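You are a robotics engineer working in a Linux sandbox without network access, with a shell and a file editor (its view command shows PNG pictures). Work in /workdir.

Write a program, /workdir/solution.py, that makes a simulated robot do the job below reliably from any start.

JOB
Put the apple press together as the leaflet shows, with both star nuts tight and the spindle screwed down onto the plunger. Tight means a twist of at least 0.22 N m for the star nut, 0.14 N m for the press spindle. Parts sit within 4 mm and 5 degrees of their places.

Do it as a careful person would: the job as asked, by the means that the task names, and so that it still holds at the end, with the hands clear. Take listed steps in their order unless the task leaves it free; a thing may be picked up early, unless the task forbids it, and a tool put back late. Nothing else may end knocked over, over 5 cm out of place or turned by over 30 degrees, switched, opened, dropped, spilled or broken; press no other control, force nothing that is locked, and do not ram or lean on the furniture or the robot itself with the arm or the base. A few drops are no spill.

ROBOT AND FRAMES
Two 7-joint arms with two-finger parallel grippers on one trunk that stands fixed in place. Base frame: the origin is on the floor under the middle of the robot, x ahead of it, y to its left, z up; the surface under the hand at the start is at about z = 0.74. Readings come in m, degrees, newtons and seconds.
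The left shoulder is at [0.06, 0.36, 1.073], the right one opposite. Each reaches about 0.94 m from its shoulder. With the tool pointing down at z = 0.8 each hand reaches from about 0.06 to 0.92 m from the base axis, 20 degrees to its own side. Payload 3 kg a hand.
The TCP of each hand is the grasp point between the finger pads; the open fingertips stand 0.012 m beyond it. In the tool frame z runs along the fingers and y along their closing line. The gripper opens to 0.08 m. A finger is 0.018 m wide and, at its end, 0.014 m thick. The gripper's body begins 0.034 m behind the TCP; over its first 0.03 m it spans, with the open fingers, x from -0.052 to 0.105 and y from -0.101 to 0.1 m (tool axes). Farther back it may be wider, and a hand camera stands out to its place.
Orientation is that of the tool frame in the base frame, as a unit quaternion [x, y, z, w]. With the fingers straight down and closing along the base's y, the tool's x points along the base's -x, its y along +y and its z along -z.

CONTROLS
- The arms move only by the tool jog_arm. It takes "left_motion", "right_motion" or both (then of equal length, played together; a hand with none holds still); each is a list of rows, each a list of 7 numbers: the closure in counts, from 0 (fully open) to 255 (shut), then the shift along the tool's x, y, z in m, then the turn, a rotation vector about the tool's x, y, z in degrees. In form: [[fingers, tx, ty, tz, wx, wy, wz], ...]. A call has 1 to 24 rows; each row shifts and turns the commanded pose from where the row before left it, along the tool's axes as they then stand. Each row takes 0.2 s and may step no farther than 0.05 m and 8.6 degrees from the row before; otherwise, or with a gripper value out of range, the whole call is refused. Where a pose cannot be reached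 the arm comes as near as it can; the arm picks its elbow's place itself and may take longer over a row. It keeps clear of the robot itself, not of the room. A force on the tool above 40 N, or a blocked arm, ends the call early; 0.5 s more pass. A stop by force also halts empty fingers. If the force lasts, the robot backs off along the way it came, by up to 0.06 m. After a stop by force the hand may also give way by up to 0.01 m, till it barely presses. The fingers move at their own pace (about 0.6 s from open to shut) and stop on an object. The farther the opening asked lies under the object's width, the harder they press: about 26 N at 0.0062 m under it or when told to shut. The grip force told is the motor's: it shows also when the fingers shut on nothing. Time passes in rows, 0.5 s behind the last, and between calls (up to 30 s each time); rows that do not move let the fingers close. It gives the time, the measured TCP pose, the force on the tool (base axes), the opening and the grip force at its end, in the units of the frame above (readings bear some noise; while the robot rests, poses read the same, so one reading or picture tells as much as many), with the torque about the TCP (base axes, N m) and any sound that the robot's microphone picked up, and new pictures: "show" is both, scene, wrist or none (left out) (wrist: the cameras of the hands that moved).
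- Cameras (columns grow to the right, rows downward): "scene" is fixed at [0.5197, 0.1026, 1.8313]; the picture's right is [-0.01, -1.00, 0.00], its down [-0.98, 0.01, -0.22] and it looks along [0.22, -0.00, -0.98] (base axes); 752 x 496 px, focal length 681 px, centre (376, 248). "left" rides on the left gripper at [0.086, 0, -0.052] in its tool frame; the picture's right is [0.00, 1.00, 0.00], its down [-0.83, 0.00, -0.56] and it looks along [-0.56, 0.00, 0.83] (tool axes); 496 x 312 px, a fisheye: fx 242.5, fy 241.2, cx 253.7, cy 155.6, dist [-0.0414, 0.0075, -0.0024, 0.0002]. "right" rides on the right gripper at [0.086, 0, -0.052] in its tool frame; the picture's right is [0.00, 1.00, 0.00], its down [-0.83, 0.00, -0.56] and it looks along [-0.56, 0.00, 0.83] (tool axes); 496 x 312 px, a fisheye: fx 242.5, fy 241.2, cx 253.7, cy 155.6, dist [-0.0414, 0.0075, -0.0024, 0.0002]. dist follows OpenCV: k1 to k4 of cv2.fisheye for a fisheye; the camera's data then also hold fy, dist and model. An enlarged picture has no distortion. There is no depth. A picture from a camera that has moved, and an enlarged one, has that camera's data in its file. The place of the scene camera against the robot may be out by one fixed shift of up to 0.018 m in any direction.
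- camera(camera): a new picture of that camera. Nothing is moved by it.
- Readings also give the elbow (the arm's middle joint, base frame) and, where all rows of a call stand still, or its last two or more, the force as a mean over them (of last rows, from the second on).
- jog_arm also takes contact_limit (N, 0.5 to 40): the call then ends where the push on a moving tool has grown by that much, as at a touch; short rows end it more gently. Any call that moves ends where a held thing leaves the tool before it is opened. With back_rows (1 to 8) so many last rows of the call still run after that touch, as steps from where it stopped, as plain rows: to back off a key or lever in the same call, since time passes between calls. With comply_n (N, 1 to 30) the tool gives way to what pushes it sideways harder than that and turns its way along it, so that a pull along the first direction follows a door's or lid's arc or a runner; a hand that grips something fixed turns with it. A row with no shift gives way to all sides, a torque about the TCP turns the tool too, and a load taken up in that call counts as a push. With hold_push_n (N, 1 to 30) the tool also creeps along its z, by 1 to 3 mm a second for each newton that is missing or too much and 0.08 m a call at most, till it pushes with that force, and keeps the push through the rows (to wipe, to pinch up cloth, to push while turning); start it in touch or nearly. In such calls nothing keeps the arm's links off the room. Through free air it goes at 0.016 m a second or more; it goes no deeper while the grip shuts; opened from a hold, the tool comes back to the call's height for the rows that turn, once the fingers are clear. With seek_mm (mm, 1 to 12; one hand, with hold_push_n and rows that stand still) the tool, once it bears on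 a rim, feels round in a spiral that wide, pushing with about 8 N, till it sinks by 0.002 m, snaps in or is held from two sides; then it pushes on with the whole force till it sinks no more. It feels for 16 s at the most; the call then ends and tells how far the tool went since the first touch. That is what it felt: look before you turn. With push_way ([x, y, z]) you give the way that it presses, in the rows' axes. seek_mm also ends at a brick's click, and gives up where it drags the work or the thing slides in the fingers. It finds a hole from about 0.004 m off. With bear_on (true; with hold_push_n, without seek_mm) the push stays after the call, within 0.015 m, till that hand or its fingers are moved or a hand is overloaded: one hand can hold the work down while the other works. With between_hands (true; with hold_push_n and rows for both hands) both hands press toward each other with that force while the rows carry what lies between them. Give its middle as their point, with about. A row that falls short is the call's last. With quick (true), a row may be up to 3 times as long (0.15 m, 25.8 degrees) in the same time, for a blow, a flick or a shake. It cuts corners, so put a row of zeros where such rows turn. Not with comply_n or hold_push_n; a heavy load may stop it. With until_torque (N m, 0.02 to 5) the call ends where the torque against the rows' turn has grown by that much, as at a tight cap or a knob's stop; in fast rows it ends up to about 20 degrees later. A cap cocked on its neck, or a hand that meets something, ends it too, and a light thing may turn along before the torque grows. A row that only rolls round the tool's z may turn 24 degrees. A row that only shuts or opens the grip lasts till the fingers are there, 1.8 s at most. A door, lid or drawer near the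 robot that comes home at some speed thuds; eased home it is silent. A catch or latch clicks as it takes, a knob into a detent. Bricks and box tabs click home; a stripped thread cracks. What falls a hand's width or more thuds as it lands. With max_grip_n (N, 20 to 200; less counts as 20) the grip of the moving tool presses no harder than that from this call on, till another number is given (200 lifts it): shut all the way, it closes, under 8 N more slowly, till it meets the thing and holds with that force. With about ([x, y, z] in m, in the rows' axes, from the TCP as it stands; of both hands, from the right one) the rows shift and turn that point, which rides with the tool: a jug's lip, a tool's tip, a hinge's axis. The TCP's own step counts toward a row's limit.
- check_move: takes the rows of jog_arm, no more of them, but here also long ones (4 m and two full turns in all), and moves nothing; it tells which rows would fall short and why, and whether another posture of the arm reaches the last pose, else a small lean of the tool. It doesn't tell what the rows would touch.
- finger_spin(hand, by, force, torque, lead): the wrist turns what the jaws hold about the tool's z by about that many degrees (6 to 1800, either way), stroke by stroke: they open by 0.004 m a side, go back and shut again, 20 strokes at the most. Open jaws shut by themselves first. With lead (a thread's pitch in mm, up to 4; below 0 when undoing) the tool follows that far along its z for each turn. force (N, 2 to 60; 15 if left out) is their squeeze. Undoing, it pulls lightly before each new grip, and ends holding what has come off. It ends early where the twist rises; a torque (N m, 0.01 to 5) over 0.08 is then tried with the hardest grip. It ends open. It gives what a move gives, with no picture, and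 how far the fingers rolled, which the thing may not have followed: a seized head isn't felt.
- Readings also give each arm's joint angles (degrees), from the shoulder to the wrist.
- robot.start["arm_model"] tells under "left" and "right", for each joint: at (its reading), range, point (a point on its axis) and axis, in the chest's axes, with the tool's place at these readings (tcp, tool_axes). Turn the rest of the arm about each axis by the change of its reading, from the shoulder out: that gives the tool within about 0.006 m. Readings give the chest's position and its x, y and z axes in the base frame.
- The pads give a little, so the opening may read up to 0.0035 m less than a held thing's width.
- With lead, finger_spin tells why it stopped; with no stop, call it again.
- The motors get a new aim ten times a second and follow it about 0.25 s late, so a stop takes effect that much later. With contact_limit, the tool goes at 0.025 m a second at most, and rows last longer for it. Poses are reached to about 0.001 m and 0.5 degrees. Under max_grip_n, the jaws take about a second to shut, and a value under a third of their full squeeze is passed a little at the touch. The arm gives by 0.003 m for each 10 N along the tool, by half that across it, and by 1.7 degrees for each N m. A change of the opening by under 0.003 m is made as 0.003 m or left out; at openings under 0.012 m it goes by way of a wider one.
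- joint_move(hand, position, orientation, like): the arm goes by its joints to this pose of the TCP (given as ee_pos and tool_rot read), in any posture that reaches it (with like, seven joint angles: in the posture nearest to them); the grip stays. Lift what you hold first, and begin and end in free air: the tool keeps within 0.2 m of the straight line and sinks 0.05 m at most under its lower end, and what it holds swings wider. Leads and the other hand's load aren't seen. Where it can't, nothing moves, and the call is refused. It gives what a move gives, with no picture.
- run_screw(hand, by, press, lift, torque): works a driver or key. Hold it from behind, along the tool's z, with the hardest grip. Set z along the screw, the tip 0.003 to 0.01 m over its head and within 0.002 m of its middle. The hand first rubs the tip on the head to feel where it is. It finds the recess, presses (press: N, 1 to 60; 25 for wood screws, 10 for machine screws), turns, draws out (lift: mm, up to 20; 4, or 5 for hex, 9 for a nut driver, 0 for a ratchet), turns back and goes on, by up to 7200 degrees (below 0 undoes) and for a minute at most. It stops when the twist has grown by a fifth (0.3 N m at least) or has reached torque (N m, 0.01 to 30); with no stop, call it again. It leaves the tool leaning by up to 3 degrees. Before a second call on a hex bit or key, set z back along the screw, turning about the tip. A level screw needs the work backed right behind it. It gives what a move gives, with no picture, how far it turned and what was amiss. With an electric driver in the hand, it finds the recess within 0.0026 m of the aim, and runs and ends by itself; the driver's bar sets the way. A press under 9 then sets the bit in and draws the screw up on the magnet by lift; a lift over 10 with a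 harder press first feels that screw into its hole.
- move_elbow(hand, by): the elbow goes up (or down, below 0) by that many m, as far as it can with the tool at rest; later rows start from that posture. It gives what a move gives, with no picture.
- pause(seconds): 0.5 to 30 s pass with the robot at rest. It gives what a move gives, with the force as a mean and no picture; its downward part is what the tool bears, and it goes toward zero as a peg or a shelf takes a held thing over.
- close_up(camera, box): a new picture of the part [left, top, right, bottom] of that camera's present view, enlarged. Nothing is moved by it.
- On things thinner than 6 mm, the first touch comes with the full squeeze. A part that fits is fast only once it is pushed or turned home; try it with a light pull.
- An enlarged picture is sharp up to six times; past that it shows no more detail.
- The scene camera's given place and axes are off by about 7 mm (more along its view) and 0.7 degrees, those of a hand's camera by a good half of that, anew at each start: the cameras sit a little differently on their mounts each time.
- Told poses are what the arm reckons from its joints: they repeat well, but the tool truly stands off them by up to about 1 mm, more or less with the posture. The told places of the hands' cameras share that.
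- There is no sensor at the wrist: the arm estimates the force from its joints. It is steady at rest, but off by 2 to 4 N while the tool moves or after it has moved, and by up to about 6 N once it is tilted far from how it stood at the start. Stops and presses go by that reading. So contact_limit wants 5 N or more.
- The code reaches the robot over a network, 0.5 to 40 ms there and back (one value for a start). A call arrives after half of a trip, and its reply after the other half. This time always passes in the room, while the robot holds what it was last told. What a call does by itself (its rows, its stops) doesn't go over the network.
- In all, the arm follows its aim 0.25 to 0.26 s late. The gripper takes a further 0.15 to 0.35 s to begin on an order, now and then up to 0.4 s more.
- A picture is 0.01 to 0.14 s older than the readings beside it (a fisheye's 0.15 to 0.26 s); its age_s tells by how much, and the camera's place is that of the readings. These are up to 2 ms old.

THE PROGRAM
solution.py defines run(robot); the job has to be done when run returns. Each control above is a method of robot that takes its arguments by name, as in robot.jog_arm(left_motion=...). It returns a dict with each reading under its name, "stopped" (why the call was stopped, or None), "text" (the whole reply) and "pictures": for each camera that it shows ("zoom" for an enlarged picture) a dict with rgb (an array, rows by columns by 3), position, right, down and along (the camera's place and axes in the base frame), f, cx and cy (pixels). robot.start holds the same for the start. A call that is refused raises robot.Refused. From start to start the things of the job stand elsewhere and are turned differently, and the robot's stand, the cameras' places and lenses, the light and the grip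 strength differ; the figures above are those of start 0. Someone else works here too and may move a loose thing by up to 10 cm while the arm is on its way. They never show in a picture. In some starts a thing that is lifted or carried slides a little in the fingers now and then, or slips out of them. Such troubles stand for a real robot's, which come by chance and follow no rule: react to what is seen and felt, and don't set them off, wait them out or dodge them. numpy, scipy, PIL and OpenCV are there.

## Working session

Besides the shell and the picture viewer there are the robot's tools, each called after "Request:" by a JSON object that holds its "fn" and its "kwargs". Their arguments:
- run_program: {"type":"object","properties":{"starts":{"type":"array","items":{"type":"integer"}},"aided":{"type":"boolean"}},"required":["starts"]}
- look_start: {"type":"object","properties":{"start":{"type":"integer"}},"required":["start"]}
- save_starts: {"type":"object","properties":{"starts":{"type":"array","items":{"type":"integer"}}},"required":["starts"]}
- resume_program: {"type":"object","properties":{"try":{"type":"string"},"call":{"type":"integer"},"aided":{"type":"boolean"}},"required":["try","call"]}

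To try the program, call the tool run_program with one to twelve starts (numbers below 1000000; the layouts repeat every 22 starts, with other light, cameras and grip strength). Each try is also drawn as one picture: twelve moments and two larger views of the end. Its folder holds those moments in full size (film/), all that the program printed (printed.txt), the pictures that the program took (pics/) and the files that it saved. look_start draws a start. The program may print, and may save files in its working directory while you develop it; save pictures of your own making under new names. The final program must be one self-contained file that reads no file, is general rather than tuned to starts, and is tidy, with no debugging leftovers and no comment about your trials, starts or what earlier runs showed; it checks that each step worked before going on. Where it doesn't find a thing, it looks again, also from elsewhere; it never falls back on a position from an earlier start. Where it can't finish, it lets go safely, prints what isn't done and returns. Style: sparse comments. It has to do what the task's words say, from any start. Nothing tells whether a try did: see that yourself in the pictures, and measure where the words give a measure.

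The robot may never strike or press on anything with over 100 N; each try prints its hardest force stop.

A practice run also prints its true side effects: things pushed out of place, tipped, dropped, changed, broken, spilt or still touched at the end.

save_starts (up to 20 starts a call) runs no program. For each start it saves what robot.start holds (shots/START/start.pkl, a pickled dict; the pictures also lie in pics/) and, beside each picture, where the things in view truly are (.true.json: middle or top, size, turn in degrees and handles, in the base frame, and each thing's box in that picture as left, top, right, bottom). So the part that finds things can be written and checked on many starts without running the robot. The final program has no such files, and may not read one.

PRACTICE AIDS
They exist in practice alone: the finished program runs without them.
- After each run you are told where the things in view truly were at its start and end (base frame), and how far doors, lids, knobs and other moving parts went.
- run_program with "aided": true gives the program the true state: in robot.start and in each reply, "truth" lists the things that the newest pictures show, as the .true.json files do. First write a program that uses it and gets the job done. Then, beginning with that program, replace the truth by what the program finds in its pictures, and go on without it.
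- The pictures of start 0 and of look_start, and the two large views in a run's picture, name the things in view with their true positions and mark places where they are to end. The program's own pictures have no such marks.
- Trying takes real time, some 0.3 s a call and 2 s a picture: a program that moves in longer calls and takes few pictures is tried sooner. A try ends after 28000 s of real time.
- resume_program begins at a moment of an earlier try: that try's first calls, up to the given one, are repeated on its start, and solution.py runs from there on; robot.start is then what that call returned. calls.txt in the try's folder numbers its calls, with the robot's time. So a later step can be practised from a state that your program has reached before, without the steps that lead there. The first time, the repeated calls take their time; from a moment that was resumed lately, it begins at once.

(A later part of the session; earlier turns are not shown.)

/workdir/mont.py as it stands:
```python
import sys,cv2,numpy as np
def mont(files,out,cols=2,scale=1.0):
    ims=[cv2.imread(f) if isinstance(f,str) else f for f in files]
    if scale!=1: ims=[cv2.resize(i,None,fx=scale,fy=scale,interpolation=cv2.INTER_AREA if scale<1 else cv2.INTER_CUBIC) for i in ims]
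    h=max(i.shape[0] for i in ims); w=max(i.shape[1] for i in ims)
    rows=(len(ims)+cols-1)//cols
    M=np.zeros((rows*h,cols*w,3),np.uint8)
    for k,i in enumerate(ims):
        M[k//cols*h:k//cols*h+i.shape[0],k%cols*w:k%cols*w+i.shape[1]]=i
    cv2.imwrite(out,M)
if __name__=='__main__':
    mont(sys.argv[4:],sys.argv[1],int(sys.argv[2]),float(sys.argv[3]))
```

```bash
cd /workdir && cat src/f_kit.py src/g_plan.py
```

```text
# ---------------------------------------------------------------- the kit

class Grasp:
    """The tool's pose in a part's frame, the opening and distance to come from, and the width it then holds."""

    def __init__(self, pose, opening, standoff, width, cost):
        self.pose, self.opening, self.standoff, self.width, self.cost = pose, opening, standoff, width, cost


# How far a threaded part goes down, its pitch in mm, and the twist it is given.
Thread = collections.namedtuple('Thread', 'travel pitch torque')


def stem_grasps(opening, standoff, width, kinds):
    """Across the part's axis; kinds are height, tilt, distance short of the axis and cost."""
    return [Grasp(backed(Pose([0, 0, z], orient(0, tilt, roll)), back), opening, standoff, width, cost)
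            for z, tilt, back, cost in kinds for roll in (0, 180)]


def wall_grasps(radius, slope, width, kinds):
    """On the part's rim; kinds are height, lean along the rim and cost."""
    return [Grasp(Pose([-radius, 0, z], orient(0, slope, roll) @ ry(lean)), 0.024 + width, 0.055, width, cost)
            for z, lean, cost in kinds for roll in (90, -90) for lean in {lean, -lean}]


def resting(shape, R):
    """The pose of a shape that lies on the origin in attitude R."""
    return Pose(-(R @ shape.middle) * [1, 1, 0] - UP * (shape.surface @ R[2]).min(), R)


class Part(Thing):
    """A loose thing.

    yaws are the turns under which it looks different, tumbles the leans at which it can lie other than upright,
    entry how far it is lowered into its place, and play how far off it may be on the way in.
    """

    def __init__(self, name, shape, yaws=(0,), tumbles=(), grasps=(), entry=0.0, play=0.0, wobble=0.003, thread=None):
        super().__init__(shape)
        self.name, self.yaws, self.leans, self.grasps = name, yaws, (0, *tumbles), grasps
        self.entry, self.play, self.wobble, self.thread = entry, play, wobble, thread
        self.spins = [Pose(R=rz(angle)) for angle in range(0, 360, 180 if shape is BEAM else 15)]
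        self.ends = [Pose()] + [Pose(2 * shape.middle, rx(180))] * (shape in (TUBE, CAGE))
        self.step = np.clip(np.degrees(0.007 / shape.radius), 8, 18)
        self.last = self.seat = None
        self.seated, self.quality, self.refuted = False, 0.0, []

    def slack(self, askew=False):
        return [0.004] * 3 + [0.07] * 3 if askew else [0.004, 0.004, 0.0007, self.wobble, self.wobble, 0.1]

    def attitudes(self, leans):
        """Poses on the origin with the part's axis at these leans, in all directions."""
        return [resting(self.shape, rz(way) @ ry(lean) @ rz(yaw - way)) for lean in leans for yaw in self.yaws
                for way in span(0, 360, self.step / max(np.sin(np.radians(lean)), 0.01))[:-1]]

    def slants(self):
        """The leans at which it may be propped on something."""
        most = 90 if len(self.ends) > 1 else 180
        return [a for a in span(0, most, self.step)[1:-1] if min(abs(a - lean) for lean in self.leans) < 50]

    def lose(self, last=None):
        self.pose, self.last = None, last or self.pose or self.last
        self.seated, self.quality = False, 0.0


def new_dish():
    grasps = wall_grasps(0.0765, 20, 0.004, [(0.023, 0, 0), (0.024, 20, 0.6)])
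    return Part('juice dish', DISH, grasps=grasps, entry=0.008, play=0.002)


def new_cage():
    grasps = wall_grasps(0.0505, 0, 0.0095, [(0.062, 0, 0), (0.069, 15, 0.6), (0.077, 30, 1.5), (0.08, 45, 2)])
    return Part('cage', CAGE, tumbles=[90], grasps=grasps, entry=0.005, play=0.002)


def new_plunger():
    kinds = [(0.087, 0, 0, 0), (0.095, 20, 0, 0.4), (0.1, 40, 0, 0.8), (0.095, 65, 0, 1.2), (0.085, 75, 0, 1.4)]
    return Part('plunger', PLUNGER, tumbles=[105], grasps=stem_grasps(0.05, 0.06, 0.0335, kinds), entry=0.08, play=0.002)


def new_tube():
    kinds = [(0.098, 55, 0, 0), (0.101, 45, 0, 0.1), (0.104, 33, 0, 0.2), (0.106, 10, 0, 0.3), (0.098, 68, 0, 0.3),
             (0.113, 50, 0, 0.7), (0.098, 78, 0.005, 0.8), (0.11, 60, 0.007, 0.9)]
    return Part('spacer tube', TUBE, tumbles=[90], grasps=stem_grasps(0.045, 0.05, 0.0205, kinds),
                entry=0.167, play=0.0012, wobble=0.015)


def new_beam():
    kinds = [(0.0145, 0, 0, 0), (0.016, 12, 0, 0.3), (0.017, 22, 0, 0.6)]
    return Part('cross beam', BEAM, range(0, 180, 5), grasps=stem_grasps(0.06, 0.05, 0.036, kinds), entry=0.034, play=0.0008)


def new_nut():
    kinds = [(0.0145, 0, 0, 0), (0.016, 15, 0, 0.2), (0.0165, 28, 0, 0.4), (0.017, 40, 0, 0.7)]
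    kinds += [(0.014, tilt, 0.002, 1) for tilt in (48, 60, 75, 90, 105, 120)]
    kinds += [(0.007, tilt, 0.003, 1) for tilt in (137, 152, 180)]
    return Part('star nut', NUT, (0, 20, 40), [90, 180], stem_grasps(0.056, 0.035, 0.0355, kinds),
                entry=0.0032, play=0.0007, thread=Thread(0.009, 1.5, 0.35))


def new_spindle():
    kinds = [(0.087, 0, 0, 0), (0.088, 15, 0, 0.1), (0.09, 28, 0, 0.3), (0.091, 42, 0, 0.7), (0.087, 58, 0, 1),
             (0.087, 74, 0, 1.2), (0.087, 100, 0, 1.4)]
    grasps = stem_grasps(OPEN, 0.045, 0.052, kinds) + stem_grasps(0.04, 0.04, 0.012, [(0.018, 145, 0, 1.6)])
    return Part('spindle', SPINDLE, (0, 18, 36, 54), [75, 180], grasps,
                entry=0.026, play=0.0015, wobble=0.04, thread=Thread(0.012, 2, 0.28))


# ---------------------------------------------------------------- planning

HOVER = 0.028
Plan = collections.namedtuple('Plan', 'cost arm grasp source target pick place')


def cheapest(options):
    return sorted(options, key=first)


def spare(body, things):
    return min([body.gap(thing) for thing in things], default=0.04)


def height(body):
    return body.surface[:, 2].min() - TABLE


def room(arm, tool, width, things, table=True):
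    """How much the hand and arm have to spare at a tool pose."""
    least = np.inf
    for link, margin in zip(arm.links(tool, width), (0.001, 0.005, 0.005, 0.008, 0.012)):
        least = min(least, spare(link, things) - margin, height(link) - margin if table else np.inf)
        if least < -0.01:
            break
    return least


def access(arm, grasp, tools, rise, things):
    """Of the tools, the best one that the open hand can back out of and the shut one rise from; as (cost, tool)."""
    best = np.inf, None
    for strain, tool in cheapest((arm.strain(t), t) for t in tools if arm.reaches(t)):
        if strain + 0.02 >= best[0]:
            break
        stops = [(backed(tool, d), grasp.opening) for d in span(0, grasp.standoff, 0.02)]
        stops += [(tool.raised(h), grasp.width) for h in span(0, rise, 0.025)[1:]]
        cost = strain if room(arm, tool, grasp.opening, []) > 0 else np.inf
        for pose, width in stops:
            if cost >= best[0]:
                break
            least = room(arm, pose, width, things, table=False) if arm.reaches(pose) else -1
            cost = max(cost, strain + 40 * max(0.012 - least, 0)) if least > 0 else np.inf
        if cost < best[0] and any(room(arm, tool.raised(h), grasp.opening, things, False) < 0 for h in (0.08, 0.12, 0.16)):
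            cost += 0.6
        best = min(best, (cost, tool), key=first)
    return best


def lift(part, pose, things):
    """How far a part has to rise to be free."""
    return next((h for h in span(0.03, 0.24, 0.01) if spare(Thing(part.shape, pose.raised(h)), things) > 0.006), 0.24)


class Site:
    """A part at a pose among other things, and the best access to it there for each arm and grasp."""

    def __init__(self, part, pose, things, rise=None, cost=0.0):
        if part.shape is not BEAM and 5 < pose.lean < 175:
            pose = Pose(pose.p, rz(heading(pose.axis)) @ ry(pose.lean))
        self.part, self.pose, self.things, self.cost = part, pose, things, cost
        self.rise = lift(part, pose, things) if rise is None else rise
        self.known, self.barred = {}, []

    def access(self, arm, grasp):
        if (arm, grasp) not in self.known:
            tools = (self.pose @ spin @ grasp.pose for spin in self.part.spins)
            tools = [t for t in tools if all(a is not arm or norm(rotvec(t.R.T @ R)) > 0.2 for a, R in self.barred)]
            self.known[arm, grasp] = access(arm, grasp, tools, self.rise, self.things)
        return self.known[arm, grasp]

    def bar(self, arm, tool):
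        """Rule out attitudes like that of a tool pose which the arm's joints do not allow."""
        self.barred.append((arm, tool.R))
        self.known = {key: found for key, found in self.known.items() if key[0] is not arm}


def itinerary(plan):
    pick, place, standoff = plan.pick, plan.place, plan.grasp.standoff
    return [backed(pick, standoff), pick, pick.raised(plan.source.rise),
            place.raised(plan.target.rise), place, backed(place, standoff)]


def transfers(arms, source, target):
    """The plans by which one hand takes a part from one site to another."""
    plans = []
    for grasp, arm in itertools.product(sorted(source.part.grasps, key=lambda g: g.cost), arms):
        bound = min([plan.cost for plan in plans], default=np.inf) + 0.2 - target.cost
        if grasp.cost < bound and grasp.cost + source.access(arm, grasp)[0] < bound and target.access(arm, grasp)[1]:
            (taking, pick), (giving, place) = source.access(arm, grasp), target.access(arm, grasp)
            plans.append(Plan(grasp.cost + taking + giving + target.cost, arm, grasp, source, target, pick, place))
    return cheapest(plans)


def ways(a, b, lanes, loaded):
    """Corners between two points; a load is rather carried low, an empty hand above all that is loose."""
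    apart = norm((a - b)[:2])
    found = [[]] if apart < 0.05 else []
    for z in span(min(a[2], b[2]) if loaded else TABLE + 0.24, TABLE + 0.42, 0.03):
        up, over = (np.array([x, y, max(z, least + 0.014 * loaded)]) for x, y, least in (a, b))
        found.append([up, over])
        for d in grid((-0.06, 0, 0.06), (-0.06, 0, 0.06), [0])[[1, 3, 5, 7]]:
            found += [[up, over + d], [up, over + d, b + d], [up + d, over], [a + d, up + d, over]]
        for x in lanes:
            near, far = [x, a[1], up[2]], [x, b[1], z]
            found += [[up, far, [x, b[1], over[2]], over], [up, near, far, [x, b[1], over[2]], over]]
        if loaded:
            found.append([[a[0], a[1], max(up[2], over[2])], over])
            for x, y, _ in (b + (a - b) * short / apart for short in (0.08, 0.13, 0.18) if short < apart):
                found.append([up, [x, y, up[2]], [x, y, over[2]], over])

    def cost(corners):
        P = np.array([a, *corners, b])
        legs = np.diff(P, axis=0)
        return norm(legs) @ (1 + 10 * loaded * ((P[1:, 2] + P[:-1, 2]) / 2 - TABLE))
    distinct = {np.round(corners, 3).tobytes(): corners for corners in found}.values()
    return sorted(distinct, key=cost)


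def route(arm, goal, things, lanes):
    """Tool poses that lead clear of everything to the goal, or None."""
    part = arm.load
    about = arm.grip.at(part.shape.middle) if part else np.zeros(3)
    width = max(arm.width, arm.opening)
    other = arm.other.links(arm.other.pose, arm.other.width)

    def free(tool):
        least = min(room(arm, tool, width, things), room(arm, tool, width, other, table=False) - 0.012)
        if part:
            for sag, margin in ((0, 0.005), (0.018 if part.shape.bounds[1, 2] < 0.08 else 0.028, 0)):
                body = Thing(part.shape, (tool @ arm.grip).raised(-sag))
                least = min(least, spare(body, things + other) - margin, height(body) - margin)
        return least

    ends = [(tool.p, free(tool) - 0.001) for tool in (arm.aim, goal)]
    for wanted, growth in ((0.011, 0.15), (0.002, 0.03)):
        for corners in ways(arm.aim.at(about), goal.at(about), lanes, bool(part)):
            poses = arm.sweep(arm.aim, corners, goal, about, 0.025)
            if (all(arm.spare_reach(tool) > 0.002 for tool in poses)
                    and all(free(tool) >= min(wanted, *(least + growth * norm(tool.p - p) for p, least in ends))
                            for tool in poses[len(poses) // 2::5] + poses)):
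                poses = arm.sweep(arm.aim, corners, goal, about, 0.025 if part else 0.04)
                if arm.can_follow(poses):
                    return poses
    return None


def vantages(arm, subject, things, keep_clear, rival):
    """Rated tool poses from which the free hand's camera sees a thing, and from another side than a rival eye."""
    toward = heading(subject.middle - arm.shoulder)
    for yaw, tilt, distance in grid(span(-60, 60, 20), (12, 28, 42), (0.2, 0.26, 0.33)):
        tool = facing(subject.middle, distance, orient(toward + yaw, tilt))
        if not arm.reaches(tool) or room(arm, tool, OPEN, things) < 0.018 or room(arm, tool, OPEN, keep_clear) < 0.02:
            continue
        eye = (tool @ CAMERA).p
        P = subject.pose.at(subject.shape.contours(subject.pose.local(eye))[::3, :3])
        hidden = np.any([thing.hides(P, eye) for thing in [subject, *things, *keep_clear[:5]]], 0).mean()
        alike = (unit(subject.middle - rival) @ unit(subject.middle - eye)) ** 2
        yield 0.5 * arm.strain(tool) + 3 * hidden + alike + 3 * distance, arm, tool
```

```bash
cd /workdir && cat src/h_bench.py src/zdev.py
```

```text
# ---------------------------------------------------------------- the bench: what is where, and getting about

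FAINT, LIKELY, SURE = 0.3, 0.36, 0.55
CLOSE_REACHES, DRIFT = (14, 9, 5, 3, 2), 0.0008
TILES = grid(span(0.55, 1.05, 0.1), span(-0.5, 0.8, 0.1), [TABLE])
# Where the two hands stand to see the whole table: first from the front, then from other sides.
STATIONS = [
    (Pose([0.58, 0.36, 1.14], orient()), Pose([0.58, -0.17, 1.14], orient())),
    (Pose([0.7, 0.5, 1.1], orient(-75)), Pose([0.7, -0.32, 1.1], orient(75))),
    (Pose([0.56, 0.55, 1.12], orient(20)), Pose([0.56, 0.03, 1.12], orient())),
    (Pose([0.6, 0.15, 1.12], orient()), Pose([0.58, -0.42, 1.12], orient(-10)))]
# Distance and tool attitude of the views of the base from which each camera's mounting is found.
CALIBRATION = {
    'left': [(0.34, 0, 0, 0), (0.34, -90, 0, 0), (0.3, 0, 34, 180), (0.34, 45, 5, 0), (0.36, -25, 20, 0)],
    'right': [(0.34, 30, 0, 0), (0.35, 85, 10, 0), (0.3, 35, 34, 180), (0.34, -15, 10, 0), (0.38, 40, 22, 0)]}


def plausible(part, body, things, give):
    """Whether a part can be there: borne by something, inside nothing, and not where it was sought in vain."""
    if any(norm(body.middle - place) < 0.012 for place in part.refuted):
        return False
    if part.seat and norm(body.pose.p - part.seat.p) < 0.015 and body.pose.lean < 10:
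        return True
    gaps = [body.gap(t) for t in things]
    inside = [gap < -give and not (t.shape is BLOCK and body.shape in (TUBE, SPINDLE) and body.pose.lean < 10)
              or t.shape is body.shape and norm(body.middle - t.middle) < 0.012 for gap, t in zip(gaps, things)]
    return not any(inside) and height(body) > -give and min(height(body), *gaps) < 2 * give


class Bench:
    def __init__(self, robot):
        self.robot = robot
        self.arms = left, right = Arm(robot, 'left'), Arm(robot, 'right')
        left.other, right.other = right, left
        self.base = Part('base', BASE, range(0, 180, 6))
        self.block = Part('peg block', BLOCK, range(0, 180, 6))
        self.leaflet = Thing(LEAFLET)
        self.dish, self.cage, self.plunger = new_dish(), new_cage(), new_plunger()
        self.beam, self.spindle = new_beam(), new_spindle()
        self.tubes, self.nuts = [new_tube(), new_tube()], [new_nut(), new_nut()]
        self.parts = [self.beam, self.dish, self.cage, self.spindle, self.plunger, *self.tubes, *self.nuts]
        self.area = None

    def things(self, *but):
        return [t for t in (self.base, self.block, self.leaflet, *self.parts) if t.pose and t not in but]

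    # Getting about.

    def way_to(self, arm, goal):
        lanes = [self.base.pose.p[0] - d for d in (0.125, 0.175)] if self.base.pose else []
        return route(arm, goal, self.things(arm.load), lanes)

    def travel(self, arm, goal, opening=None, poses=None):
        arm.opening = arm.opening if opening is None else opening
        if norm(arm.aim.p - goal.p) < 0.001 and norm(rotvec(arm.aim.R.T @ goal.R)) < 0.01:
            return
        poses = poses or self.way_to(arm, goal)
        if not poses and not arm.other.load and norm(arm.other.aim.p - self.parking(arm.other).p) > 0.01:
            self.park(arm.other)
            poses = self.way_to(arm, goal)
        if not poses:
            raise Trouble(f'no free way for the {arm.side} hand')
        if arm.follow(poses):
            arm.other.rest()
            raise Trouble(f'the {arm.side} hand was stopped on its way')
        arm.arrive(goal)

    def parking(self, arm):
        return Pose([0.5, 0.46 * arm.sign, 1.1], orient())

    def park(self, arm):
        self.travel(arm, self.parking(arm), OPEN)
        if arm.wound:
            arm.unwind()

    def take_stations(self, station):
        for arm in self.arms:
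            if arm.wound:
                self.park(arm)
        for arm, goal in sorted(zip(self.arms, station), key=lambda pair: pair[0].sign * (pair[0].aim.p - pair[1].p)[1]):
            self.travel(arm, goal, OPEN)
        return [arm.look_ahead(1) for arm in self.arms]

    def watch(self, arms, subject, rival, stops=()):
        """Bring one of the free hands' cameras to bear on a thing, clear of the other hand at its coming stops."""
        options = []
        for arm in arms:
            busy = [link for tool in [arm.other.pose, *stops] for link in arm.other.links(tool, OPEN)]
            options += vantages(arm, subject, self.things(subject), busy, rival)
        for _, arm, tool in cheapest(options)[:12]:
            arm.opening = OPEN
            poses = arm.can_pass(tool) and self.way_to(arm, tool)
            if poses:
                self.travel(arm, tool, poses=poses)
                return arm
        raise Trouble(f'no place to see the {subject.name} from')

    # Seeing.

    def calibrate(self):
        """Find the base, and from several views of it how each camera sits on its hand."""
        slack = [0.01, 0.01, 0.001, 0.002, 0.002, 0.05]
        seeds = [Pose(tile, rz(yaw)) for tile in TILES for yaw in self.base.yaws]
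        for station in STATIONS:
            wide = self.take_stations(station)
            found = [Thing(BASE, pose) for view in wide for _, pose in scan([view], BASE, seeds, square(0.05, 0.005), 0.005)[:3]]
            rated = [(rate(wide, base, slack, drift=0.006, reaches=(10, 6, 3, 2)), base.pose) for base in found]
            quality, pose = max(rated, key=first, default=(0, None))
            if quality < LIKELY:
                continue
            views = []
            for arm in self.arms:
                self.park(arm.other)
                for distance, *attitude in CALIBRATION[arm.side]:
                    self.travel(arm, facing(pose.at([0, 0, 0.05]), distance, orient(*attitude)))
                    views.append(arm.look_ahead(0.22))
            base = Thing(BASE, pose)
            if fit(views, base, slack, drift=0.006, reaches=(20, 14, 10, 6, 3)) > 0.45:
                fit(views, base, slack, drift=0.0004, reaches=(8, 7, 6, 4, 3, 2), mounts=True)
                self.base.pose = base.pose
                return
        raise GiveUp('the base was not found')

    def find_leaflet(self, views):
        seeds = [Pose(tile + UP * 0.133, rz(yaw - 90) @ rx(60)) for tile in TILES + [0.1, 0, 0] for yaw in span(-40, 40, 5)]
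        quality, pose = recognise(views, LEAFLET, seeds, square(0.05, 0.008), 0.01, [0.01, 0.01, 0.003, 0.02, 0.02, 0.05])
        self.leaflet.pose = pose if quality > SURE else None

    def levels(self, place, part):
        """The heights above the table on which a thing may have come to lie near a place."""
        tops = [TABLE] + [thing.pose.at(solid.bounds[1])[2] for thing in self.things(part, self.leaflet)
                          for solid in thing.shape.solids
                          if norm((thing.middle - place)[:2]) < thing.shape.radius + 0.04 and np.ptp(solid.bounds[:, 1]) > 0.03]
        return [low for low in tops[1:] if not any(0 < low - top < 0.006 for top in tops)]

    def searches(self, part):
        """Seed poses and shifts about them for a part whose place is not known; the likelier ones first."""
        def on(places, leans):
            return [pose.moved(place) for pose in part.attitudes(leans) for place in places], square(0.05, 0.004)

        holes = {TUBE: (PEGS, BLOCK_TOP), SPINDLE: (SOCKETS, 0.004)}.get(part.shape)
        if holes and self.block.pose:
            yield [self.block.pose @ Pose([x, 0, holes[1]], rz(yaw)) for x in holes[0] for yaw in part.yaws], square(0.008, 0.002)
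        if part.last:
            near = square(0.1, 0.1) + [*part.last.at(part.shape.middle)[:2], TABLE]
            yield [part.last, part.seat or part.last], grid(*[span(-0.012, 0.012, 0.004)] * 3)
            yield on(near, part.leans)
            yield on([[*place[:2], z] for place in near for z in self.levels(place, part)], part.leans)
        yield on(TILES, [0])
        if part.last:
            yield on(TILES, part.leans[1:])

    def best_fit(self, part, seeds, shifts, scanned, views, **options):
        """The pose about the seeds that the views bear out best, as (quality, pose)."""
        others, askew = self.things(part), bool(part.last)
        trials = (Thing(part.shape, pose) for _, pose in scan(scanned, part.shape, seeds, shifts, 0.003, others))
        rated = [(0.0, None)]
        for trial in itertools.islice((t for t in trials if plausible(part, t, others, 0.008)), 12 if askew else 6):
            quality = rate(views, trial, part.slack(askew), others, **options)
            if plausible(part, trial, others, 0.004):
                rated.append((quality, trial.pose))
        return max(rated, key=first)

    def find(self, part, wide, views):
        for seeds, shifts in self.searches(part):
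            quality, pose = self.best_fit(part, seeds, shifts, wide, views)
            if quality > LIKELY:
                part.pose = pose
                if not (part.last or part.shape is NUT) or self.examine(part):
                    return

    def examine(self, part):
        """Look closely from two sides at a doubtful find; returns whether it is there, whichever way up."""
        views, eye = [], part.middle
        try:
            for _ in range(2):
                arm = self.watch(self.arms, part, eye)
                views.append(arm.look(part.surface, 0.04))
                eye = views[-1].camera.p
        except Trouble as trouble:
            print('trouble:', trouble)

        def best(leans):
            seeds = [pose.moved(part.middle - pose.at(part.shape.middle)) for pose in part.attitudes(leans)]
            reach = np.clip(0.4 * part.shape.radius, 0.012, 0.024)
            shifts = grid(*[span(-reach, reach, 0.004)] * 3)
            return self.best_fit(part, seeds, shifts, views, views, reaches=CLOSE_REACHES, drift=DRIFT)

        quality, pose = max((best([lean]) for lean in part.leans), key=first) if views else (0.0, None)
        if views and (quality < SURE or height(Thing(part.shape, pose)) > 0.002):
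            propped = best(part.slants())
            quality, pose = propped if propped[0] > quality + 0.02 else (quality, pose)
        if quality < LIKELY:
            part.refuted.append(part.middle)
        part.pose = pose if quality >= LIKELY else None
        if part.pose and height(part) < 0.0025:
            part.pose = pose.raised(-height(part))
        return bool(part.pose)

    def refresh(self, views, part):
        """A part that the views should show, but do not show in its place, is lost."""
        others = self.things(part)
        if exposure(views, part, others) > 0.25:
            trial = Thing(part.shape, part.pose)
            quality = rate(views, trial, part.slack(), others)
            part.quality = part.quality or quality
            if quality < max(0.72 * part.quality, FAINT) or norm(trial.middle - part.middle) > 0.006:
                part.lose()

    def survey(self, needed):
        """Look the table over and find what has moved; from other places too, while a part is missing."""
        loose = [self.block] + [part for part in self.parts if not part.seated]
        sought = [part for part in loose if part.pose or not part.last or part in needed]
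        wide, views = [], []
        for part in loose:
            part.refuted = []
        for station in STATIONS:
            wide += self.take_stations(station)
            views += wide[-2:] + [arm.look_ahead(0.18) for arm in self.arms]
            if not self.leaflet.pose:
                self.find_leaflet(wide)
            for part in loose:
                if part.pose and station is STATIONS[0]:
                    self.refresh(views, part)
            for part in loose:
                if not part.pose:
                    self.find(part, wide, views)
            if all(part.pose for part in sought):
                break
        if not any(part.pose for part in needed):
            raise Trouble(f'the {needed[0].name} was not found')
        corners = np.vstack([t.surface[:, :2] for t in self.things(self.leaflet)])
        self.area = self.area or (corners.min(0), corners.max(0))

    def measure(self, arm, views, marks=()):
        """Find how the part sits in the hand; returns how far it has slid since it was last seen."""
        part = arm.load
        before = arm.pose @ arm.grip
        held = before.local(arm.pose.p)
        others = self.things(part)
        options = dict(marks=marks, screens=[t for t in others if t not in marks], drift=DRIFT * bool(marks))

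        def rated(pose):
            trial = Thing(part.shape, pose)
            quality = fit(views, trial, [0.002] * 3 + [0.03] * 3, reaches=CLOSE_REACHES, **options)
            slide = trial.pose.at(held) - arm.pose.p
            return quality - 6 * norm(np.r_[slide[:2], max(slide[2], 0)]), trial.pose

        quality, pose = rated(before)
        if quality < SURE:
            seeds = [before.turned(turn(np.radians(a) * arm.pose.R[:, 1]), arm.pose.p) for a in span(-60, 60, 6)]
            shifts = grid(span(-0.036, 0.036, 0.003), [0], span(-0.036, 0.036, 0.003)) @ arm.pose.R.T
            shifts = shifts[(shifts[:, 2] < 0.005) & (norm(shifts[:, :2]) < 0.012)]
            slid = max((rated(p) for _, p in scan(views, part.shape, seeds, shifts, 0.002, others)[:6]), key=first, default=(0,))
            quality, pose = slid if slid[0] > quality + 0.04 else (quality, pose)
        if quality < 0.22:
            raise Trouble(f'the {part.name} cannot be made out in the hand')
        part.pose, arm.grip = pose, arm.pose.inverse() @ pose
        return norm(pose.at(held) - arm.pose.p)


# ======================= development hooks (not part of the final program)
import pickle, time, sys, traceback
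np.set_printoptions(precision=1, suppress=True, linewidth=200)
LOG, TAG, T0, ROBOT, JOB = [], [''], time.time(), [None], [None]
NAMES = {'juice dish': 'juice dish', 'cage': 'slatted cage', 'plunger': 'press plunger', 'spacer tube': 'spacer tube', 'cross beam': 'cross beam', 'star nut': 'star nut', 'spindle': 'press spindle', 'peg block': 'peg block', 'base': 'apple press base'}
OUT = open('dev.txt', 'w')
def say(*a):
    print('%4.0f' % (time.time() - T0), *a, file=OUT, flush=True)
def mm(v): return ','.join('%.1f' % (x * 1000) for x in np.atleast_1d(v))
def desc(t):
    lean = np.degrees(np.arccos(-t.axis[2]))
    return f'({mm(t.p)}) lean{lean:.0f}@{heading(t.axis):.0f} camdir{t.yaw:.0f}'
TRUTH = [[]]
class Spy:
    def __init__(s, robot): s.r = robot; s.start = robot.start; s.Refused = robot.Refused; s.n = 0; s.t = 0
    def __getattr__(s, name):
        f = getattr(s.r, name)
        def g(**k):
            r = f(**k); s.n += 1; s.last = r; s.t = r.get('time', s.t)
            if r.get('truth'): TRUTH[0] = r['truth']
            if name == 'check_move' and 'fall short' in r['text']: say('   check_move:', TAG[0], r['text'][:170].replace('\n', ' '))
            if name == 'finger_spin' or r.get('stopped') and 'contact_limit' not in k and 'until_torque' not in k or 'heard' in r['text']:
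                say('   call', s.n, name, [l for l in r['text'].split('\n') if l.startswith(('stop', 'fingers r', 'heard')) or 'heard' in l])
            return r
        return g
def true_of(part):
    c = [t for t in TRUTH[0] if t['name'] == NAMES.get(getattr(part, 'name', ''))]
    if not c or not part.pose: return ''
    t = min(c, key=lambda t: norm(np.array(t['centre']) - part.middle))
    return f" | true-est {mm(np.array(t['centre']) - part.middle)} tilt {t['tilt']}"
def pose_of(t): return t.pose and (t.pose.p, t.pose.R)
_V = View.__init__
def _init(self, picture, tool, width, mount, shift, screens=()):
    _V(self, picture, tool, width, mount, shift, screens)
    job = JOB[0]; self.n = len(LOG)
    LOG.append(dict(tag=TAG[0], pic=picture, p=tool.p, R=tool.R, w=width, hand='left' if mount is job.arms[0].mount else 'right', mount=mount, call=ROBOT[0].n,
                    other=[(s.pose.p, s.pose.R) for s in screens[:1]], arms=[(a.pose.p, a.pose.R, a.width) for a in job.arms], truth=TRUTH[0],
                    things=[(getattr(t, 'name', 'leaflet'), pose_of(t)) for t in (job.base, job.block, job.leaflet, *job.parts)]))
View.__init__ = _init
QUAL = []
_fit = fit
def fit(views, thing, *a, **k):
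    q = _fit(views, thing, *a, **k); QUAL.append(q); return q
def hook(cls, name, after=None, before=None):
    f = getattr(cls, name)
    def g(self, *a, **k):
        old = TAG[0]; TAG[0] = name; t = time.time(); n0 = len(QUAL); v0 = len(LOG)
        if before: before(self, *a, **k)
        try:
            r = f(self, *a, **k)
        except (Trouble, GiveUp) as e:
            if not getattr(e, 'said', 0): say(f'!! {name}: {e}', 'q', np.round(QUAL[n0:][-6:], 2).tolist(), f'call {ROBOT[0].n} view {len(LOG) - 1}'); e.said = 1
            raise
        finally:
            TAG[0] = old
        if after:
            s = after(self, r, *a, **k)
            if s is not None: say(name, s, 'q' + ','.join('%.2f' % q for q in QUAL[n0:][-7:]) if QUAL[n0:] and name not in ('survey', 'calibrate', 'find', 'best_fit', 'examine', 'install', 'pick') else '', f'[{time.time() - t:.0f}s c{ROBOT[0].n} v{len(LOG) - 1}]')
        return r
    setattr(cls, name, g)
def state(p): return f'{p.name} ({mm(p.pose.p)}) lean{p.pose.lean:.1f}' + true_of(p) if p.pose else p.name + ' None'
hook(Bench, 'calibrate', lambda s, r: f'{mm(s.base.pose.p)} yaw {s.base.pose.yaw:.2f} q{QUAL[-1]:.2f} L {mm(s.arms[0].mount)} R {mm(s.arms[1].mount)}')
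hook(Bench, 'find', lambda s, r, p, *v: state(p))
hook(Bench, 'best_fit', lambda s, r, p, seeds, *v, **k: f'{p.name} seeds {len(seeds)} -> {r[0]:.2f}' + (f' ({mm(r[1].at(p.shape.middle))}) lean{r[1].lean:.0f}' if r[1] else ''))
hook(Bench, 'examine', lambda s, r, p: state(p))
hook(Bench, 'find_leaflet', lambda s, r, v: s.leaflet.pose and mm(s.leaflet.pose.p))
hook(Bench, 'refresh', lambda s, r, v, p: None if p.pose else p.name + ' LOST')
hook(Bench, 'survey')
hook(Bench, 'watch', lambda s, arm, *a: arm.side + desc(arm.pose))
hook(Bench, 'measure', lambda s, r, arm, views, *a: state(arm.load) + f' slid {mm(r)} shifts ' + ' '.join(mm(v.shift) for v in views[:2]))
hook(Job, 'choose', lambda s, r, ps, seat: f'{r.source.part.name} {r.arm.side} grasp{r.source.part.grasps.index(r.grasp)} cost {r.cost:.2f} pick{desc(r.pick)} place{desc(r.place)}' + (f' RELAY lean{r.target.pose.lean:.0f}' if norm((r.target.pose.p - seat.p)[:2]) > 0.001 else ''))
hook(Job, 'spot_check', lambda s, r, arm, p: state(p) + f' off {mm(r)}')
hook(Arm, 'unwind', lambda s, r: f'{s.side} {np.round(s.joints).tolist()} off {mm(s.pose.p - s.aim.p)}', lambda s: say('   wound', s.side, np.round(s.joints).tolist())); hook(Job, 'workable'); hook(Job, 'come_to'); hook(Job, 'insert'); hook(Job, 'install', lambda s, r, *a: r.name); hook(Job, 'fasten'); hook(Job, 'recover'); hook(Bench, 'travel')
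hook(Job, 'set_aside', lambda s, r, arm: desc(arm.pose)); hook(Job, 'let_go', lambda s, r, arm: desc(arm.pose))
hook(Job, 'pick', lambda s, r, plan: f'w {mm(plan.arm.width)} J {np.round(plan.arm.joints).tolist()}')
hook(Job, 'lower', lambda s, r, arm, goal, *a: f'at {mm(arm.pose.p - goal.p)} stopped {bool(arm.stopped)} F {ROBOT[0].last.get(arm.side + "_ft_force")} J {np.round(arm.joints).astype(int).tolist()} b{arm.bend(arm.pose):.0f}')
hook(Job, 'inspect', lambda s, r, p, *a: state(p) + f' off {mm(p.pose.p - p.seat.p)}')
hook(Job, 'follow_thread', lambda s, r, arm, p, *a: state(p) + f' tool {mm(arm.pose.p)} shift {mm(r.shift)}')
hook(Job, 'wrench', lambda s, r, arm, *a: f'{r} Mz ' + ' '.join(WR), lambda s, arm, *a: (WR.clear(), WR.append('%.2f' % arm.moment[2])))
WR = []
_follow = Arm.follow
def follow(self, poses, **o):
    r = _follow(self, poses, **o)
    if not r and (norm(self.pose.p - self.aim.p) > 0.005 or norm(rotvec(self.pose.R.T @ self.aim.R)) > 0.02):
        say('   off aim', TAG[0], self.side, mm(self.pose.p - self.aim.p), np.degrees(rotvec(self.pose.R @ self.aim.R.T)), 'n', len(poses), 'c', ROBOT[0].n, ROBOT[0].last.get(self.side + '_joint angles'), [l[:150] for l in ROBOT[0].last['text'].split('\n') if 'short' in l or 'reach' in l])
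    if TAG[0] == 'wrench': WR.append('%.2f@%.1f' % (self.moment[2], self.pose.yaw))
    return r
Arm.follow = follow
_B = Bench.__init__
def _binit(self, robot): JOB[0] = self; _B(self, robot)
Bench.__init__ = _binit
_run = run
def run(robot):
    ROBOT[0] = Spy(robot)
    try:
        _run(ROBOT[0])
    except Exception:
        say(traceback.format_exc()); print(traceback.format_exc()[-700:])
    finally:
        say('END undone', [u[0] for u in JOB[0].undone], 'calls', ROBOT[0].n, 'views', len(LOG), 'robot time', ROBOT[0].t)
        for l in LOG: l['pic'] = {**l['pic'], 'rgb': cv2.imencode('.jpg', l['pic']['rgb'], [cv2.IMWRITE_JPEG_QUALITY, 97])[1]}
        pickle.dump(LOG, open('log.pkl', 'wb'))
```

```bash
cd /workdir && cat src/i_job.py; cat show.sh sub.py rep.py
```

```text
# ---------------------------------------------------------------- the job

ATTEMPTS = 8
# Where a part is tried when it does not go in, in units of its play.
OFFSETS = [(0, 0), (0, 0)] + [(r * np.cos(a), r * np.sin(a)) for r in (1, 2) for a in np.radians([0, 180, 60, 240, 120, 300])]
# A part that is set down at this lean tips onto its side.
TIPPING = 107


def offset(part, seat):
    """How far a part is beside and above a seat, and how far it leans."""
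    pose = max((part.pose @ end for end in part.ends), key=lambda p: p.axis[2])
    return norm((pose.p - seat.p)[:2]), pose.p[2] - seat.p[2], pose.lean


def sits(part, seat):
    beside, above, lean = offset(part, seat)
    twist = abs(wrap(part.pose.yaw - seat.yaw, 180)) if part.shape is BEAM else 0
    travel = part.thread.travel if part.thread else 0
    return beside < 0.0028 and -0.0025 - travel < above < 0.0025 and max(lean, twist) < 4.5


def squared(part, pose, seat):
    """The seat, turned about its axis as little as the part allows from the given pose."""
    R = swing(pose.axis, seat.axis) @ pose.R
    if part.shape is BEAM:
        R = turn(seat.axis * np.radians(wrap(seat.yaw - heading(R[:, 0]), 180))) @ R
    return Pose(seat.p, R)


class Job(Bench):
    def __init__(self, robot):
        super().__init__(robot)
        base = self.base
        self.undone = [
            ('dish on the base', self.install, [self.dish], base, [0, 0, PLATE]),
            ('cage in the dish', self.install, [self.cage], base, [0, 0, PLATE + 0.004]),
            ('plunger in the cage', self.install, [self.plunger], base, [0, 0, PLATE + 0.0095]),
            *[('spacer tube on its rod', self.install, self.tubes, base, [x, 0, PLATE]) for x in ENDS],
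            ('cross beam on the tubes', self.install, [self.beam], base, [0, 0, 0.15]),
            *[('star nut tight', self.fasten, self.nuts, base, [x, 0, 0.181]) for x in ENDS],
            ('spindle screwed down', self.fasten, [self.spindle], self.beam, [0, 0, 0.004])]

    def assemble(self):
        self.persist(self.calibrate)
        while self.undone:
            self.persist(*self.undone[0][1:])
            del self.undone[0]

    def attempt(self, action, *details):
        try:
            action(*details)
        except (Trouble, self.robot.Refused) as trouble:
            print('trouble:', trouble)
            return False
        return True

    def persist(self, action, *details):
        for _ in range(ATTEMPTS):
            if self.attempt(action, *details):
                return
            self.recover()
        raise GiveUp('too many attempts failed')

    # Choosing.

    def workable(self, pairs):
        """The cheapest plan between one of the pairs of sites that the arm's joints allow."""
        for _ in range(15):
            plan = min((plan for pair in pairs for plan in transfers(self.arms, *pair)), key=first, default=None)
            if not plan:
                break
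            for arm in self.arms:
                if arm.wound or arm is not plan.arm:
                    self.park(arm)
            if plan.arm.can_pass(*itinerary(plan)):
                return plan
            if plan.arm.can_pass(*itinerary(plan)[:3]):
                plan.target.bar(plan.arm, plan.place)
            else:
                plan.source.bar(plan.arm, plan.pick)
        return None

    def spots(self, part, near, lean):
        """Free resting poses on the part of the table where the kit was laid out, nearest first."""
        low, high = self.area
        places = sorted(grid(span(low[0], high[0], 0.04), span(low[1], high[1], 0.04), [TABLE]), key=lambda p: norm(p - near))
        yaws = range(0, 360, 30) if lean % 180 or part.shape is BEAM else [0]
        bodies = (Thing(part.shape, resting(part.shape, rz(yaw) @ ry(lean)).moved(place)) for place in places for yaw in yaws)
        free = (b.pose for b in bodies if (b.surface[:, :2] > low).all() and spare(b, self.things(part)) > 0.025)
        return itertools.islice(free, 120)

    def choose(self, parts, seat):
        """A plan to the seat; else to a spot from which there is one; else to any spot, more upright if possible."""
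        options = []
        for part in parts:
            others = self.things(part)
            # A tube may slide the last bit down its rod by itself, where the hand cannot follow.
            targets = [Site(part, seat.raised(short), others, part.entry + HOVER - short, 10 * short)
                       for short in ((0, 0.02, 0.036) if part.shape is TUBE else (0,))]
            ends = [part.pose @ end for end in part.ends]
            options += [(Site(part, pose, others), targets) for pose in ends if pose.lean < 120 or len(ends) == 1]
        plan = self.workable([(source, target) for source, targets in options for target in targets])
        for onward, (source, targets) in itertools.product((True, False), options):
            part, midway = source.part, (source.pose.p + seat.p) / 2 - [0.1, 0, 0]
            leans = [lean for lean in (*part.leans[:2], TIPPING)[:3 - onward] if lean < source.pose.lean + 10]
            for spot in (spot for lean in leans for spot in self.spots(part, midway, lean)):
                if plan:
                    return plan
                between = Site(part, spot, source.things)
                if transfers(self.arms, source, between) and (not onward or transfers(self.arms, between, targets[0])):
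                    plan = self.workable([(source, between)])
        if not plan:
            for part in parts:
                part.lose()
            raise Trouble(f'no way to bring the {parts[0].name} to its place')
        return plan

    # Handling.

    def spot_check(self, arm, part):
        """See from the hand whether a part is where it was; returns how far it is off."""
        before = part.middle
        trial = Thing(part.shape, part.pose)
        if fit([arm.look(part.surface, 0.04)], trial, part.slack(), (), self.things(part), CLOSE_REACHES) < FAINT:
            part.lose()
            raise Trouble(f'the {part.name} is not where it was')
        part.pose = trial.pose
        return norm(part.middle - before)

    def come_to(self, arm, part, grasp, tool):
        """Bring the open fingers about a part."""
        aimed_at = part.pose.local(tool.p)
        self.travel(arm, backed(tool, grasp.standoff), grasp.opening)
        for step, limit, leeway in ((0.008, 8, 0.012), (0.002, 6, 0.006)):
            if self.spot_check(arm, part) > leeway:
                raise Trouble(f'the {part.name} has moved')
            goal, arm.aim = Pose(part.pose.at(aimed_at), tool.R), Pose(arm.pose.p, arm.aim.R)
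            if step > 0.005:
                arm.move(backed(goal, grasp.standoff))
            if norm(goal.p - arm.aim.p) > 0.001 and arm.feel(goal, step, limit) and norm(goal.p - arm.pose.p) > 0.003:
                part.lose()
                raise Trouble(f'the fingers met something at the {part.name}')

    def pick(self, plan):
        arm, part, grasp = plan.arm, plan.source.part, plan.grasp
        part.pose = min((part.pose @ end for end in part.ends), key=lambda pose: norm(pose.p - plan.source.pose.p))
        self.come_to(arm, part, grasp, plan.pick)
        if not arm.can_pass(*itinerary(plan)[2:]):
            raise Trouble(f'the {arm.side} arm cannot carry the {part.name} from this posture')
        arm.set_opening(0)
        if abs(arm.width - grasp.width) > min(0.005, 0.6 * grasp.width):
            arm.set_opening(grasp.opening)
            part.lose()
            raise Trouble(f'the {part.name} was not gripped')
        arm.load, arm.grasp, arm.grip = part, grasp, arm.pose.inverse() @ part.pose
        clear = height(part) + plan.source.rise
        for _ in range(3):
            if arm.move(arm.aim.raised(clear - height(part)), 0.008):
                self.let_go(arm)
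                raise Trouble(f'the {part.name} does not come free')
            slid = self.measure(arm, [arm.look(part.surface)])
            pads = part.pose.local(arm.pose.at([[0, side * (arm.width / 2 - 0.002), 0] for side in (-1, 1)]))
            if slid > 0.006 and part.shape.distance(pads).max() > 0.002:
                self.let_go(arm)
                raise Trouble(f'the {part.name} has slid to the fingertips')
            if height(part) > clear - 0.006:
                break

    def lower(self, arm, goal, start, beyond=0.004):
        """Lower the load from start above the goal till it bears on something."""
        for stop, step in ((start - 0.012, 0.002), (0.008, 0.005), (-beyond, 0.002)):
            if -beyond <= stop < arm.aim.p[2] - goal.p[2] and arm.feel(goal.raised(stop), step):
                break

    def release(self, arm):
        arm.load = None
        arm.set_opening(arm.grasp.opening)
        if arm.move(backed(arm.aim, arm.grasp.standoff), 0.01):
            raise Trouble('the open hand is caught')

    def put_down(self, arm, tool):
        part = arm.load
        tool = tool.raised(-height(Thing(part.shape, tool @ arm.grip)))
        self.travel(arm, tool.raised(0.035))
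        self.lower(arm, tool, 0.035, 0.008)
        part.pose, part.quality = part.pose.raised(-height(part)), 0.0
        self.release(arm)
        if part.pose.lean > 3:
            part.lose()

    def views_of(self, part, arms):
        views = [arm.look(part.surface) for arm in arms]
        if part.shape in (TUBE, BEAM):
            mouths = [[x, 0, 0] for x in ENDS] if part.shape is BEAM else [[0, 0, 0]]
            views += [arms[-1].look(part.pose.at(mouth), 0.05) for mouth in mouths]
        return views

    def insert(self, plan, support):
        """Line the held part up with its seat, lower it in and let go."""
        arm, part, target = plan.arm, plan.arm.load, plan.target.pose
        hover = plan.target.rise
        brink = hover - HOVER + 0.005

        def lined_up():
            return squared(part, plan.place @ arm.grip, target) @ arm.grip.inverse()

        self.travel(arm, lined_up().raised(hover))
        stops = [lined_up().raised(h) for h in span(0, hover, 0.04)] + [backed(lined_up(), arm.grasp.standoff)]
        self.watch([arm.other], part, (arm.pose @ CAMERA).p, stops)
        for x, y in OFFSETS:
            self.measure(arm, self.views_of(part, (arm, arm.other)), [support])
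            goal = lined_up().moved(part.play * np.array([x, y, 0]))
            if min(room(arm, goal.raised(h), arm.width, self.things(part)) for h in span(0, brink, 0.025)) < -0.004:
                raise Trouble(f'the {part.name} sits too far askew in the hand')
            if not arm.can_pass(goal.raised(brink), goal):
                raise Trouble(f'the {arm.side} arm cannot lower the {part.name} from this posture')
            arm.settle(goal.raised(brink), arm.grip.p)
            self.lower(arm, goal, brink, 0.004 * (target.p[2] == part.seat.p[2]))
            if offset(part, target)[1] < min(part.entry / 2, 0.008):
                break
            arm.move(goal.raised(hover), 0.006)
        else:
            raise Trouble(f'the {part.name} does not go in')
        part.pose = squared(part, part.pose, part.seat)
        self.release(arm)
        self.inspect(part, support, self.views_of(part, (arm, arm.other)))

    def inspect(self, part, support, views):
        trial = Thing(part.shape, part.pose)
        quality = fit(views, trial, [0.002] * 3 + [0.02] * 3, [support], self.things(part, support), CLOSE_REACHES, DRIFT)
        part.pose = trial.pose
        if quality < FAINT or not sits(part, part.seat):
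            part.lose()
            raise Trouble(f'the {part.name} is not seen to sit right')

    def install(self, parts, support, place):
        """Bring one of the parts to its seat; returns that part."""
        seat = support.pose @ Pose(place)
        loose = [part for part in parts if not part.seated]
        for part in loose:
            part.seat = seat
        for _ in range(6):
            if not any(part.pose and sits(part, seat) for part in loose):
                self.survey(loose)
            for part in loose:
                if part.pose and sits(part, seat):
                    pose = max((part.pose @ end for end in part.ends), key=lambda p: p.axis[2])
                    part.pose = squared(part, pose, Pose([*pose.p[:2], pose.p[2] if part.thread else seat.p[2]], seat.R))
                    part.seated = True
                    return part
            plan = self.choose([part for part in loose if part.pose], seat)
            plan.grasp.cost += 0.35  # should this fail, another grasp gets its turn
            self.pick(plan)
            if norm((plan.target.pose.p - seat.p)[:2]) < 0.001:
                self.insert(plan, support)
            else:
                self.put_down(plan.arm, plan.place)
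        raise Trouble(f'the {parts[0].name} has not reached its place')

    def fasten(self, parts, support, place):
        """Set a threaded part in its place, unless it is there already, and screw it tight."""
        seat = support.pose @ Pose(place)
        started = [part for part in parts if part.seated and sits(part, seat)]
        part = started[0] if started else self.install(parts, support, place)
        grasp, (travel, pitch, torque) = part.grasps[0], part.thread
        site = Site(part, part.pose, self.things(part), 0)
        (_, tool), arm = min(((site.access(arm, grasp), arm) for arm in self.arms), key=lambda option: option[0][0])
        if not tool:
            raise GiveUp(f'neither hand can turn the {part.name}')
        self.park(arm.other)
        self.come_to(arm, part, grasp, tool)
        for call in range(8):
            arm.read(self.robot.finger_spin(hand=arm.side, by=720, force=20, torque=torque, lead=pitch))
            arm.aim, arm.shift, arm.opening = arm.pose, None, grasp.opening
            stopped = arm.stopped
            view = self.follow_thread(arm, part, support)
            arm.move(Pose(part.pose.at(grasp.pose.p) - view.shift, swing(arm.aim.axis, -UP) @ arm.aim.R), 0.005)
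            depth = seat.p[2] - part.pose.p[2]
            if stopped and depth > travel - 0.0015 and self.wrench(arm, grasp, torque):
                arm.move(backed(arm.aim, grasp.standoff), 0.01)
                return
            if call and depth < 0.002:
                part.lose()
                raise Trouble(f'the {part.name} does not take its thread')
        raise Trouble(f'the {part.name} does not come tight')

    def follow_thread(self, arm, part, support):
        """See how far down its thread a part has come."""
        view = arm.look(part.surface, 0.04)
        screens = self.things(part, support)
        seeds = [Pose(part.seat.p, rz(yaw)) for yaw in range(0, 72, 6)]
        rated = [(0.0, None)]
        for _, pose in scan([view], part.shape, seeds, grid([0], [0], span(-0.015, 0.004, 0.001)), 0.001, self.things(part))[:3]:
            trial = Thing(part.shape, pose)
            slack = [0.0005, 0.0005, 0.003, 0.01, 0.01, 0.1]
            rated.append((fit([view], trial, slack, [support], screens, CLOSE_REACHES, DRIFT), trial.pose))
        quality, pose = max(rated, key=first)
        if quality < FAINT:
            part.lose()
            raise Trouble(f'the {part.name} is not seen on its thread')
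        part.pose = Pose([*part.seat.p[:2], pose.p[2]], rz(pose.yaw))
        return view

    def wrench(self, arm, grasp, torque):
        """Twist on in small steps with the hardest grip; returns whether the part held against the torque."""
        idle = arm.moment[2]
        arm.set_opening(0)
        for _ in range(24):
            arm.follow([arm.aim @ Pose(R=rz(0.5))])
            held = arm.moment[2] - idle > torque
            if held:
                break
        arm.set_opening(grasp.opening)
        return held

    # Getting out of trouble.

    def set_aside(self, arm):
        """Put the held part on a free spot, however it sits in the hand."""
        part = arm.load
        others = self.things(part)
        self.measure(arm, [arm.look(part.surface)])
        for lean in part.leans:
            for spot in self.spots(part, part.middle, lean):
                poses = [squared(part, part.pose, spot)] + [spot @ spin for spin in part.spins]
                tool = access(arm, arm.grasp, [pose @ arm.grip.inverse() for pose in poses], 0.03, others)[1]
                if tool and arm.can_pass(tool.raised(0.035), tool):
                    return self.put_down(arm, tool)
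        raise Trouble(f'no place to put the {part.name}')

    def let_go(self, arm):
        """Lower the load where it is till it bears, and open."""
        part = arm.load
        arm.feel(arm.aim.raised(-height(part) - 0.005), 0.004)
        part.lose()
        self.release(arm)

    def draw_back(self, arm):
        if room(arm, arm.pose, OPEN, self.things()) < 0.02 or arm.pose.p[2] < TABLE + 0.24:
            if arm.opening < 0.02:
                arm.set_opening(min(arm.width + 0.024, OPEN))
            arm.feel(backed(arm.aim, 0.05), 0.005, 10)

    def recover(self):
        """Empty the hands and draw them back."""
        for arm in self.arms:
            for remedy in (self.set_aside, self.let_go):
                if arm.load:
                    self.attempt(remedy, arm)
            if not arm.load:
                self.attempt(self.draw_back, arm)


def run(robot):
    job = Job(robot)
    try:
        job.assemble()
    except GiveUp as reason:
        print(f'stopped, as {reason}; not done: ' + ', '.join(step[0] for step in job.undone))
        job.recover()
    for arm in job.arms:
        job.attempt(job.park, arm)
#!/bin/bash
# show.sh RUN [regex to drop]
grep -v -E "^ *[0-9]+ (watch|best_fit|find_leaflet|spot_check|pick|install${2:+|$2})" /workdir/runs/$1*/dev.txt | sed -E 's/ shifts [-0-9., ]+ q/ q/; s/camdir/c/g; s/true-est/t-e/; s/lean/l/g' | cut -c1-200
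def sub(p,*pairs):
    s=open(p).read()
    for a,b in pairs:
        assert s.count(a)==1,(p,a,s.count(a)); s=s.replace(a,b)
    open(p,'w').write(s)
# offline replay helpers
import glob,pickle,sys,time
for f in sorted(glob.glob('/workdir/src/[a-i]_*.py')): exec(compile(open(f).read(),f,'exec'))
from mont import mont
np.set_printoptions(precision=4,suppress=True,linewidth=200)
def mm(v): return ','.join('%.1f' % (x * 1000) for x in np.atleast_1d(v))
class Robot:
    def __init__(s): s.start=pickle.load(open('/workdir/shots/0/start.pkl','rb'))
def load(run):
    L=pickle.load(open(glob.glob(f'/workdir/runs/{run}*/log.pkl')[0],'rb'))
    for l in L: l['pic']['rgb']=cv2.imdecode(l['pic']['rgb'],1)
    return L
def job_at(l):
    j=Job(Robot())
    for t,(n,p) in zip((j.base,j.block,j.leaflet,*j.parts),l['things']): t.pose=p and Pose(*p)
    for a,(p,R,w) in zip(j.arms,l['arms']): a.pose=a.aim=Pose(p,R); a.width=w
    return j
def view(l):
    j=job_at(l); o=j.arms[l['hand']=='left']
    return View(l['pic'],Pose(l['p'],l['R']),l['w'],l['mount'].copy(),np.zeros(3),o.links(o.pose,o.width))
def draw(view,things,screens=(),scale=1):
    im=np.clip(view.rgb[...,::-1],0,255).astype(np.uint8).copy()
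    if scale!=1: im=cv2.resize(im,None,fx=scale,fy=scale,interpolation=cv2.INTER_CUBIC)
    for t in things:
        E=view.contours(t,[o for o in list(things)+list(screens) if o is not t])
        for u in (view.project(t.pose.at(E[:,:3]))+0.5)*scale-0.5:
            cv2.circle(im,(int(round(u[0]*16)),int(round(u[1]*16))),14,(255,255,0),-1,cv2.LINE_AA,4)
    return im
if __name__=='__main__':
    L=load(sys.argv[1]); ims=[]
    for i in map(int,sys.argv[2:]):
        l=L[i]; j=job_at(L[min(i+1,len(L)-1)] if 0 else l); v=view(l)
        im=draw(v,j.things(j.leaflet)); cv2.putText(im,f"{i} {l['tag']} {l['hand']}",(5,15),0,0.5,(255,255,255),1); ims.append(im)
    mont(ims,'/workdir/v/a.png',min(len(ims),3),1 if len(ims)<=6 else 0.7)
```

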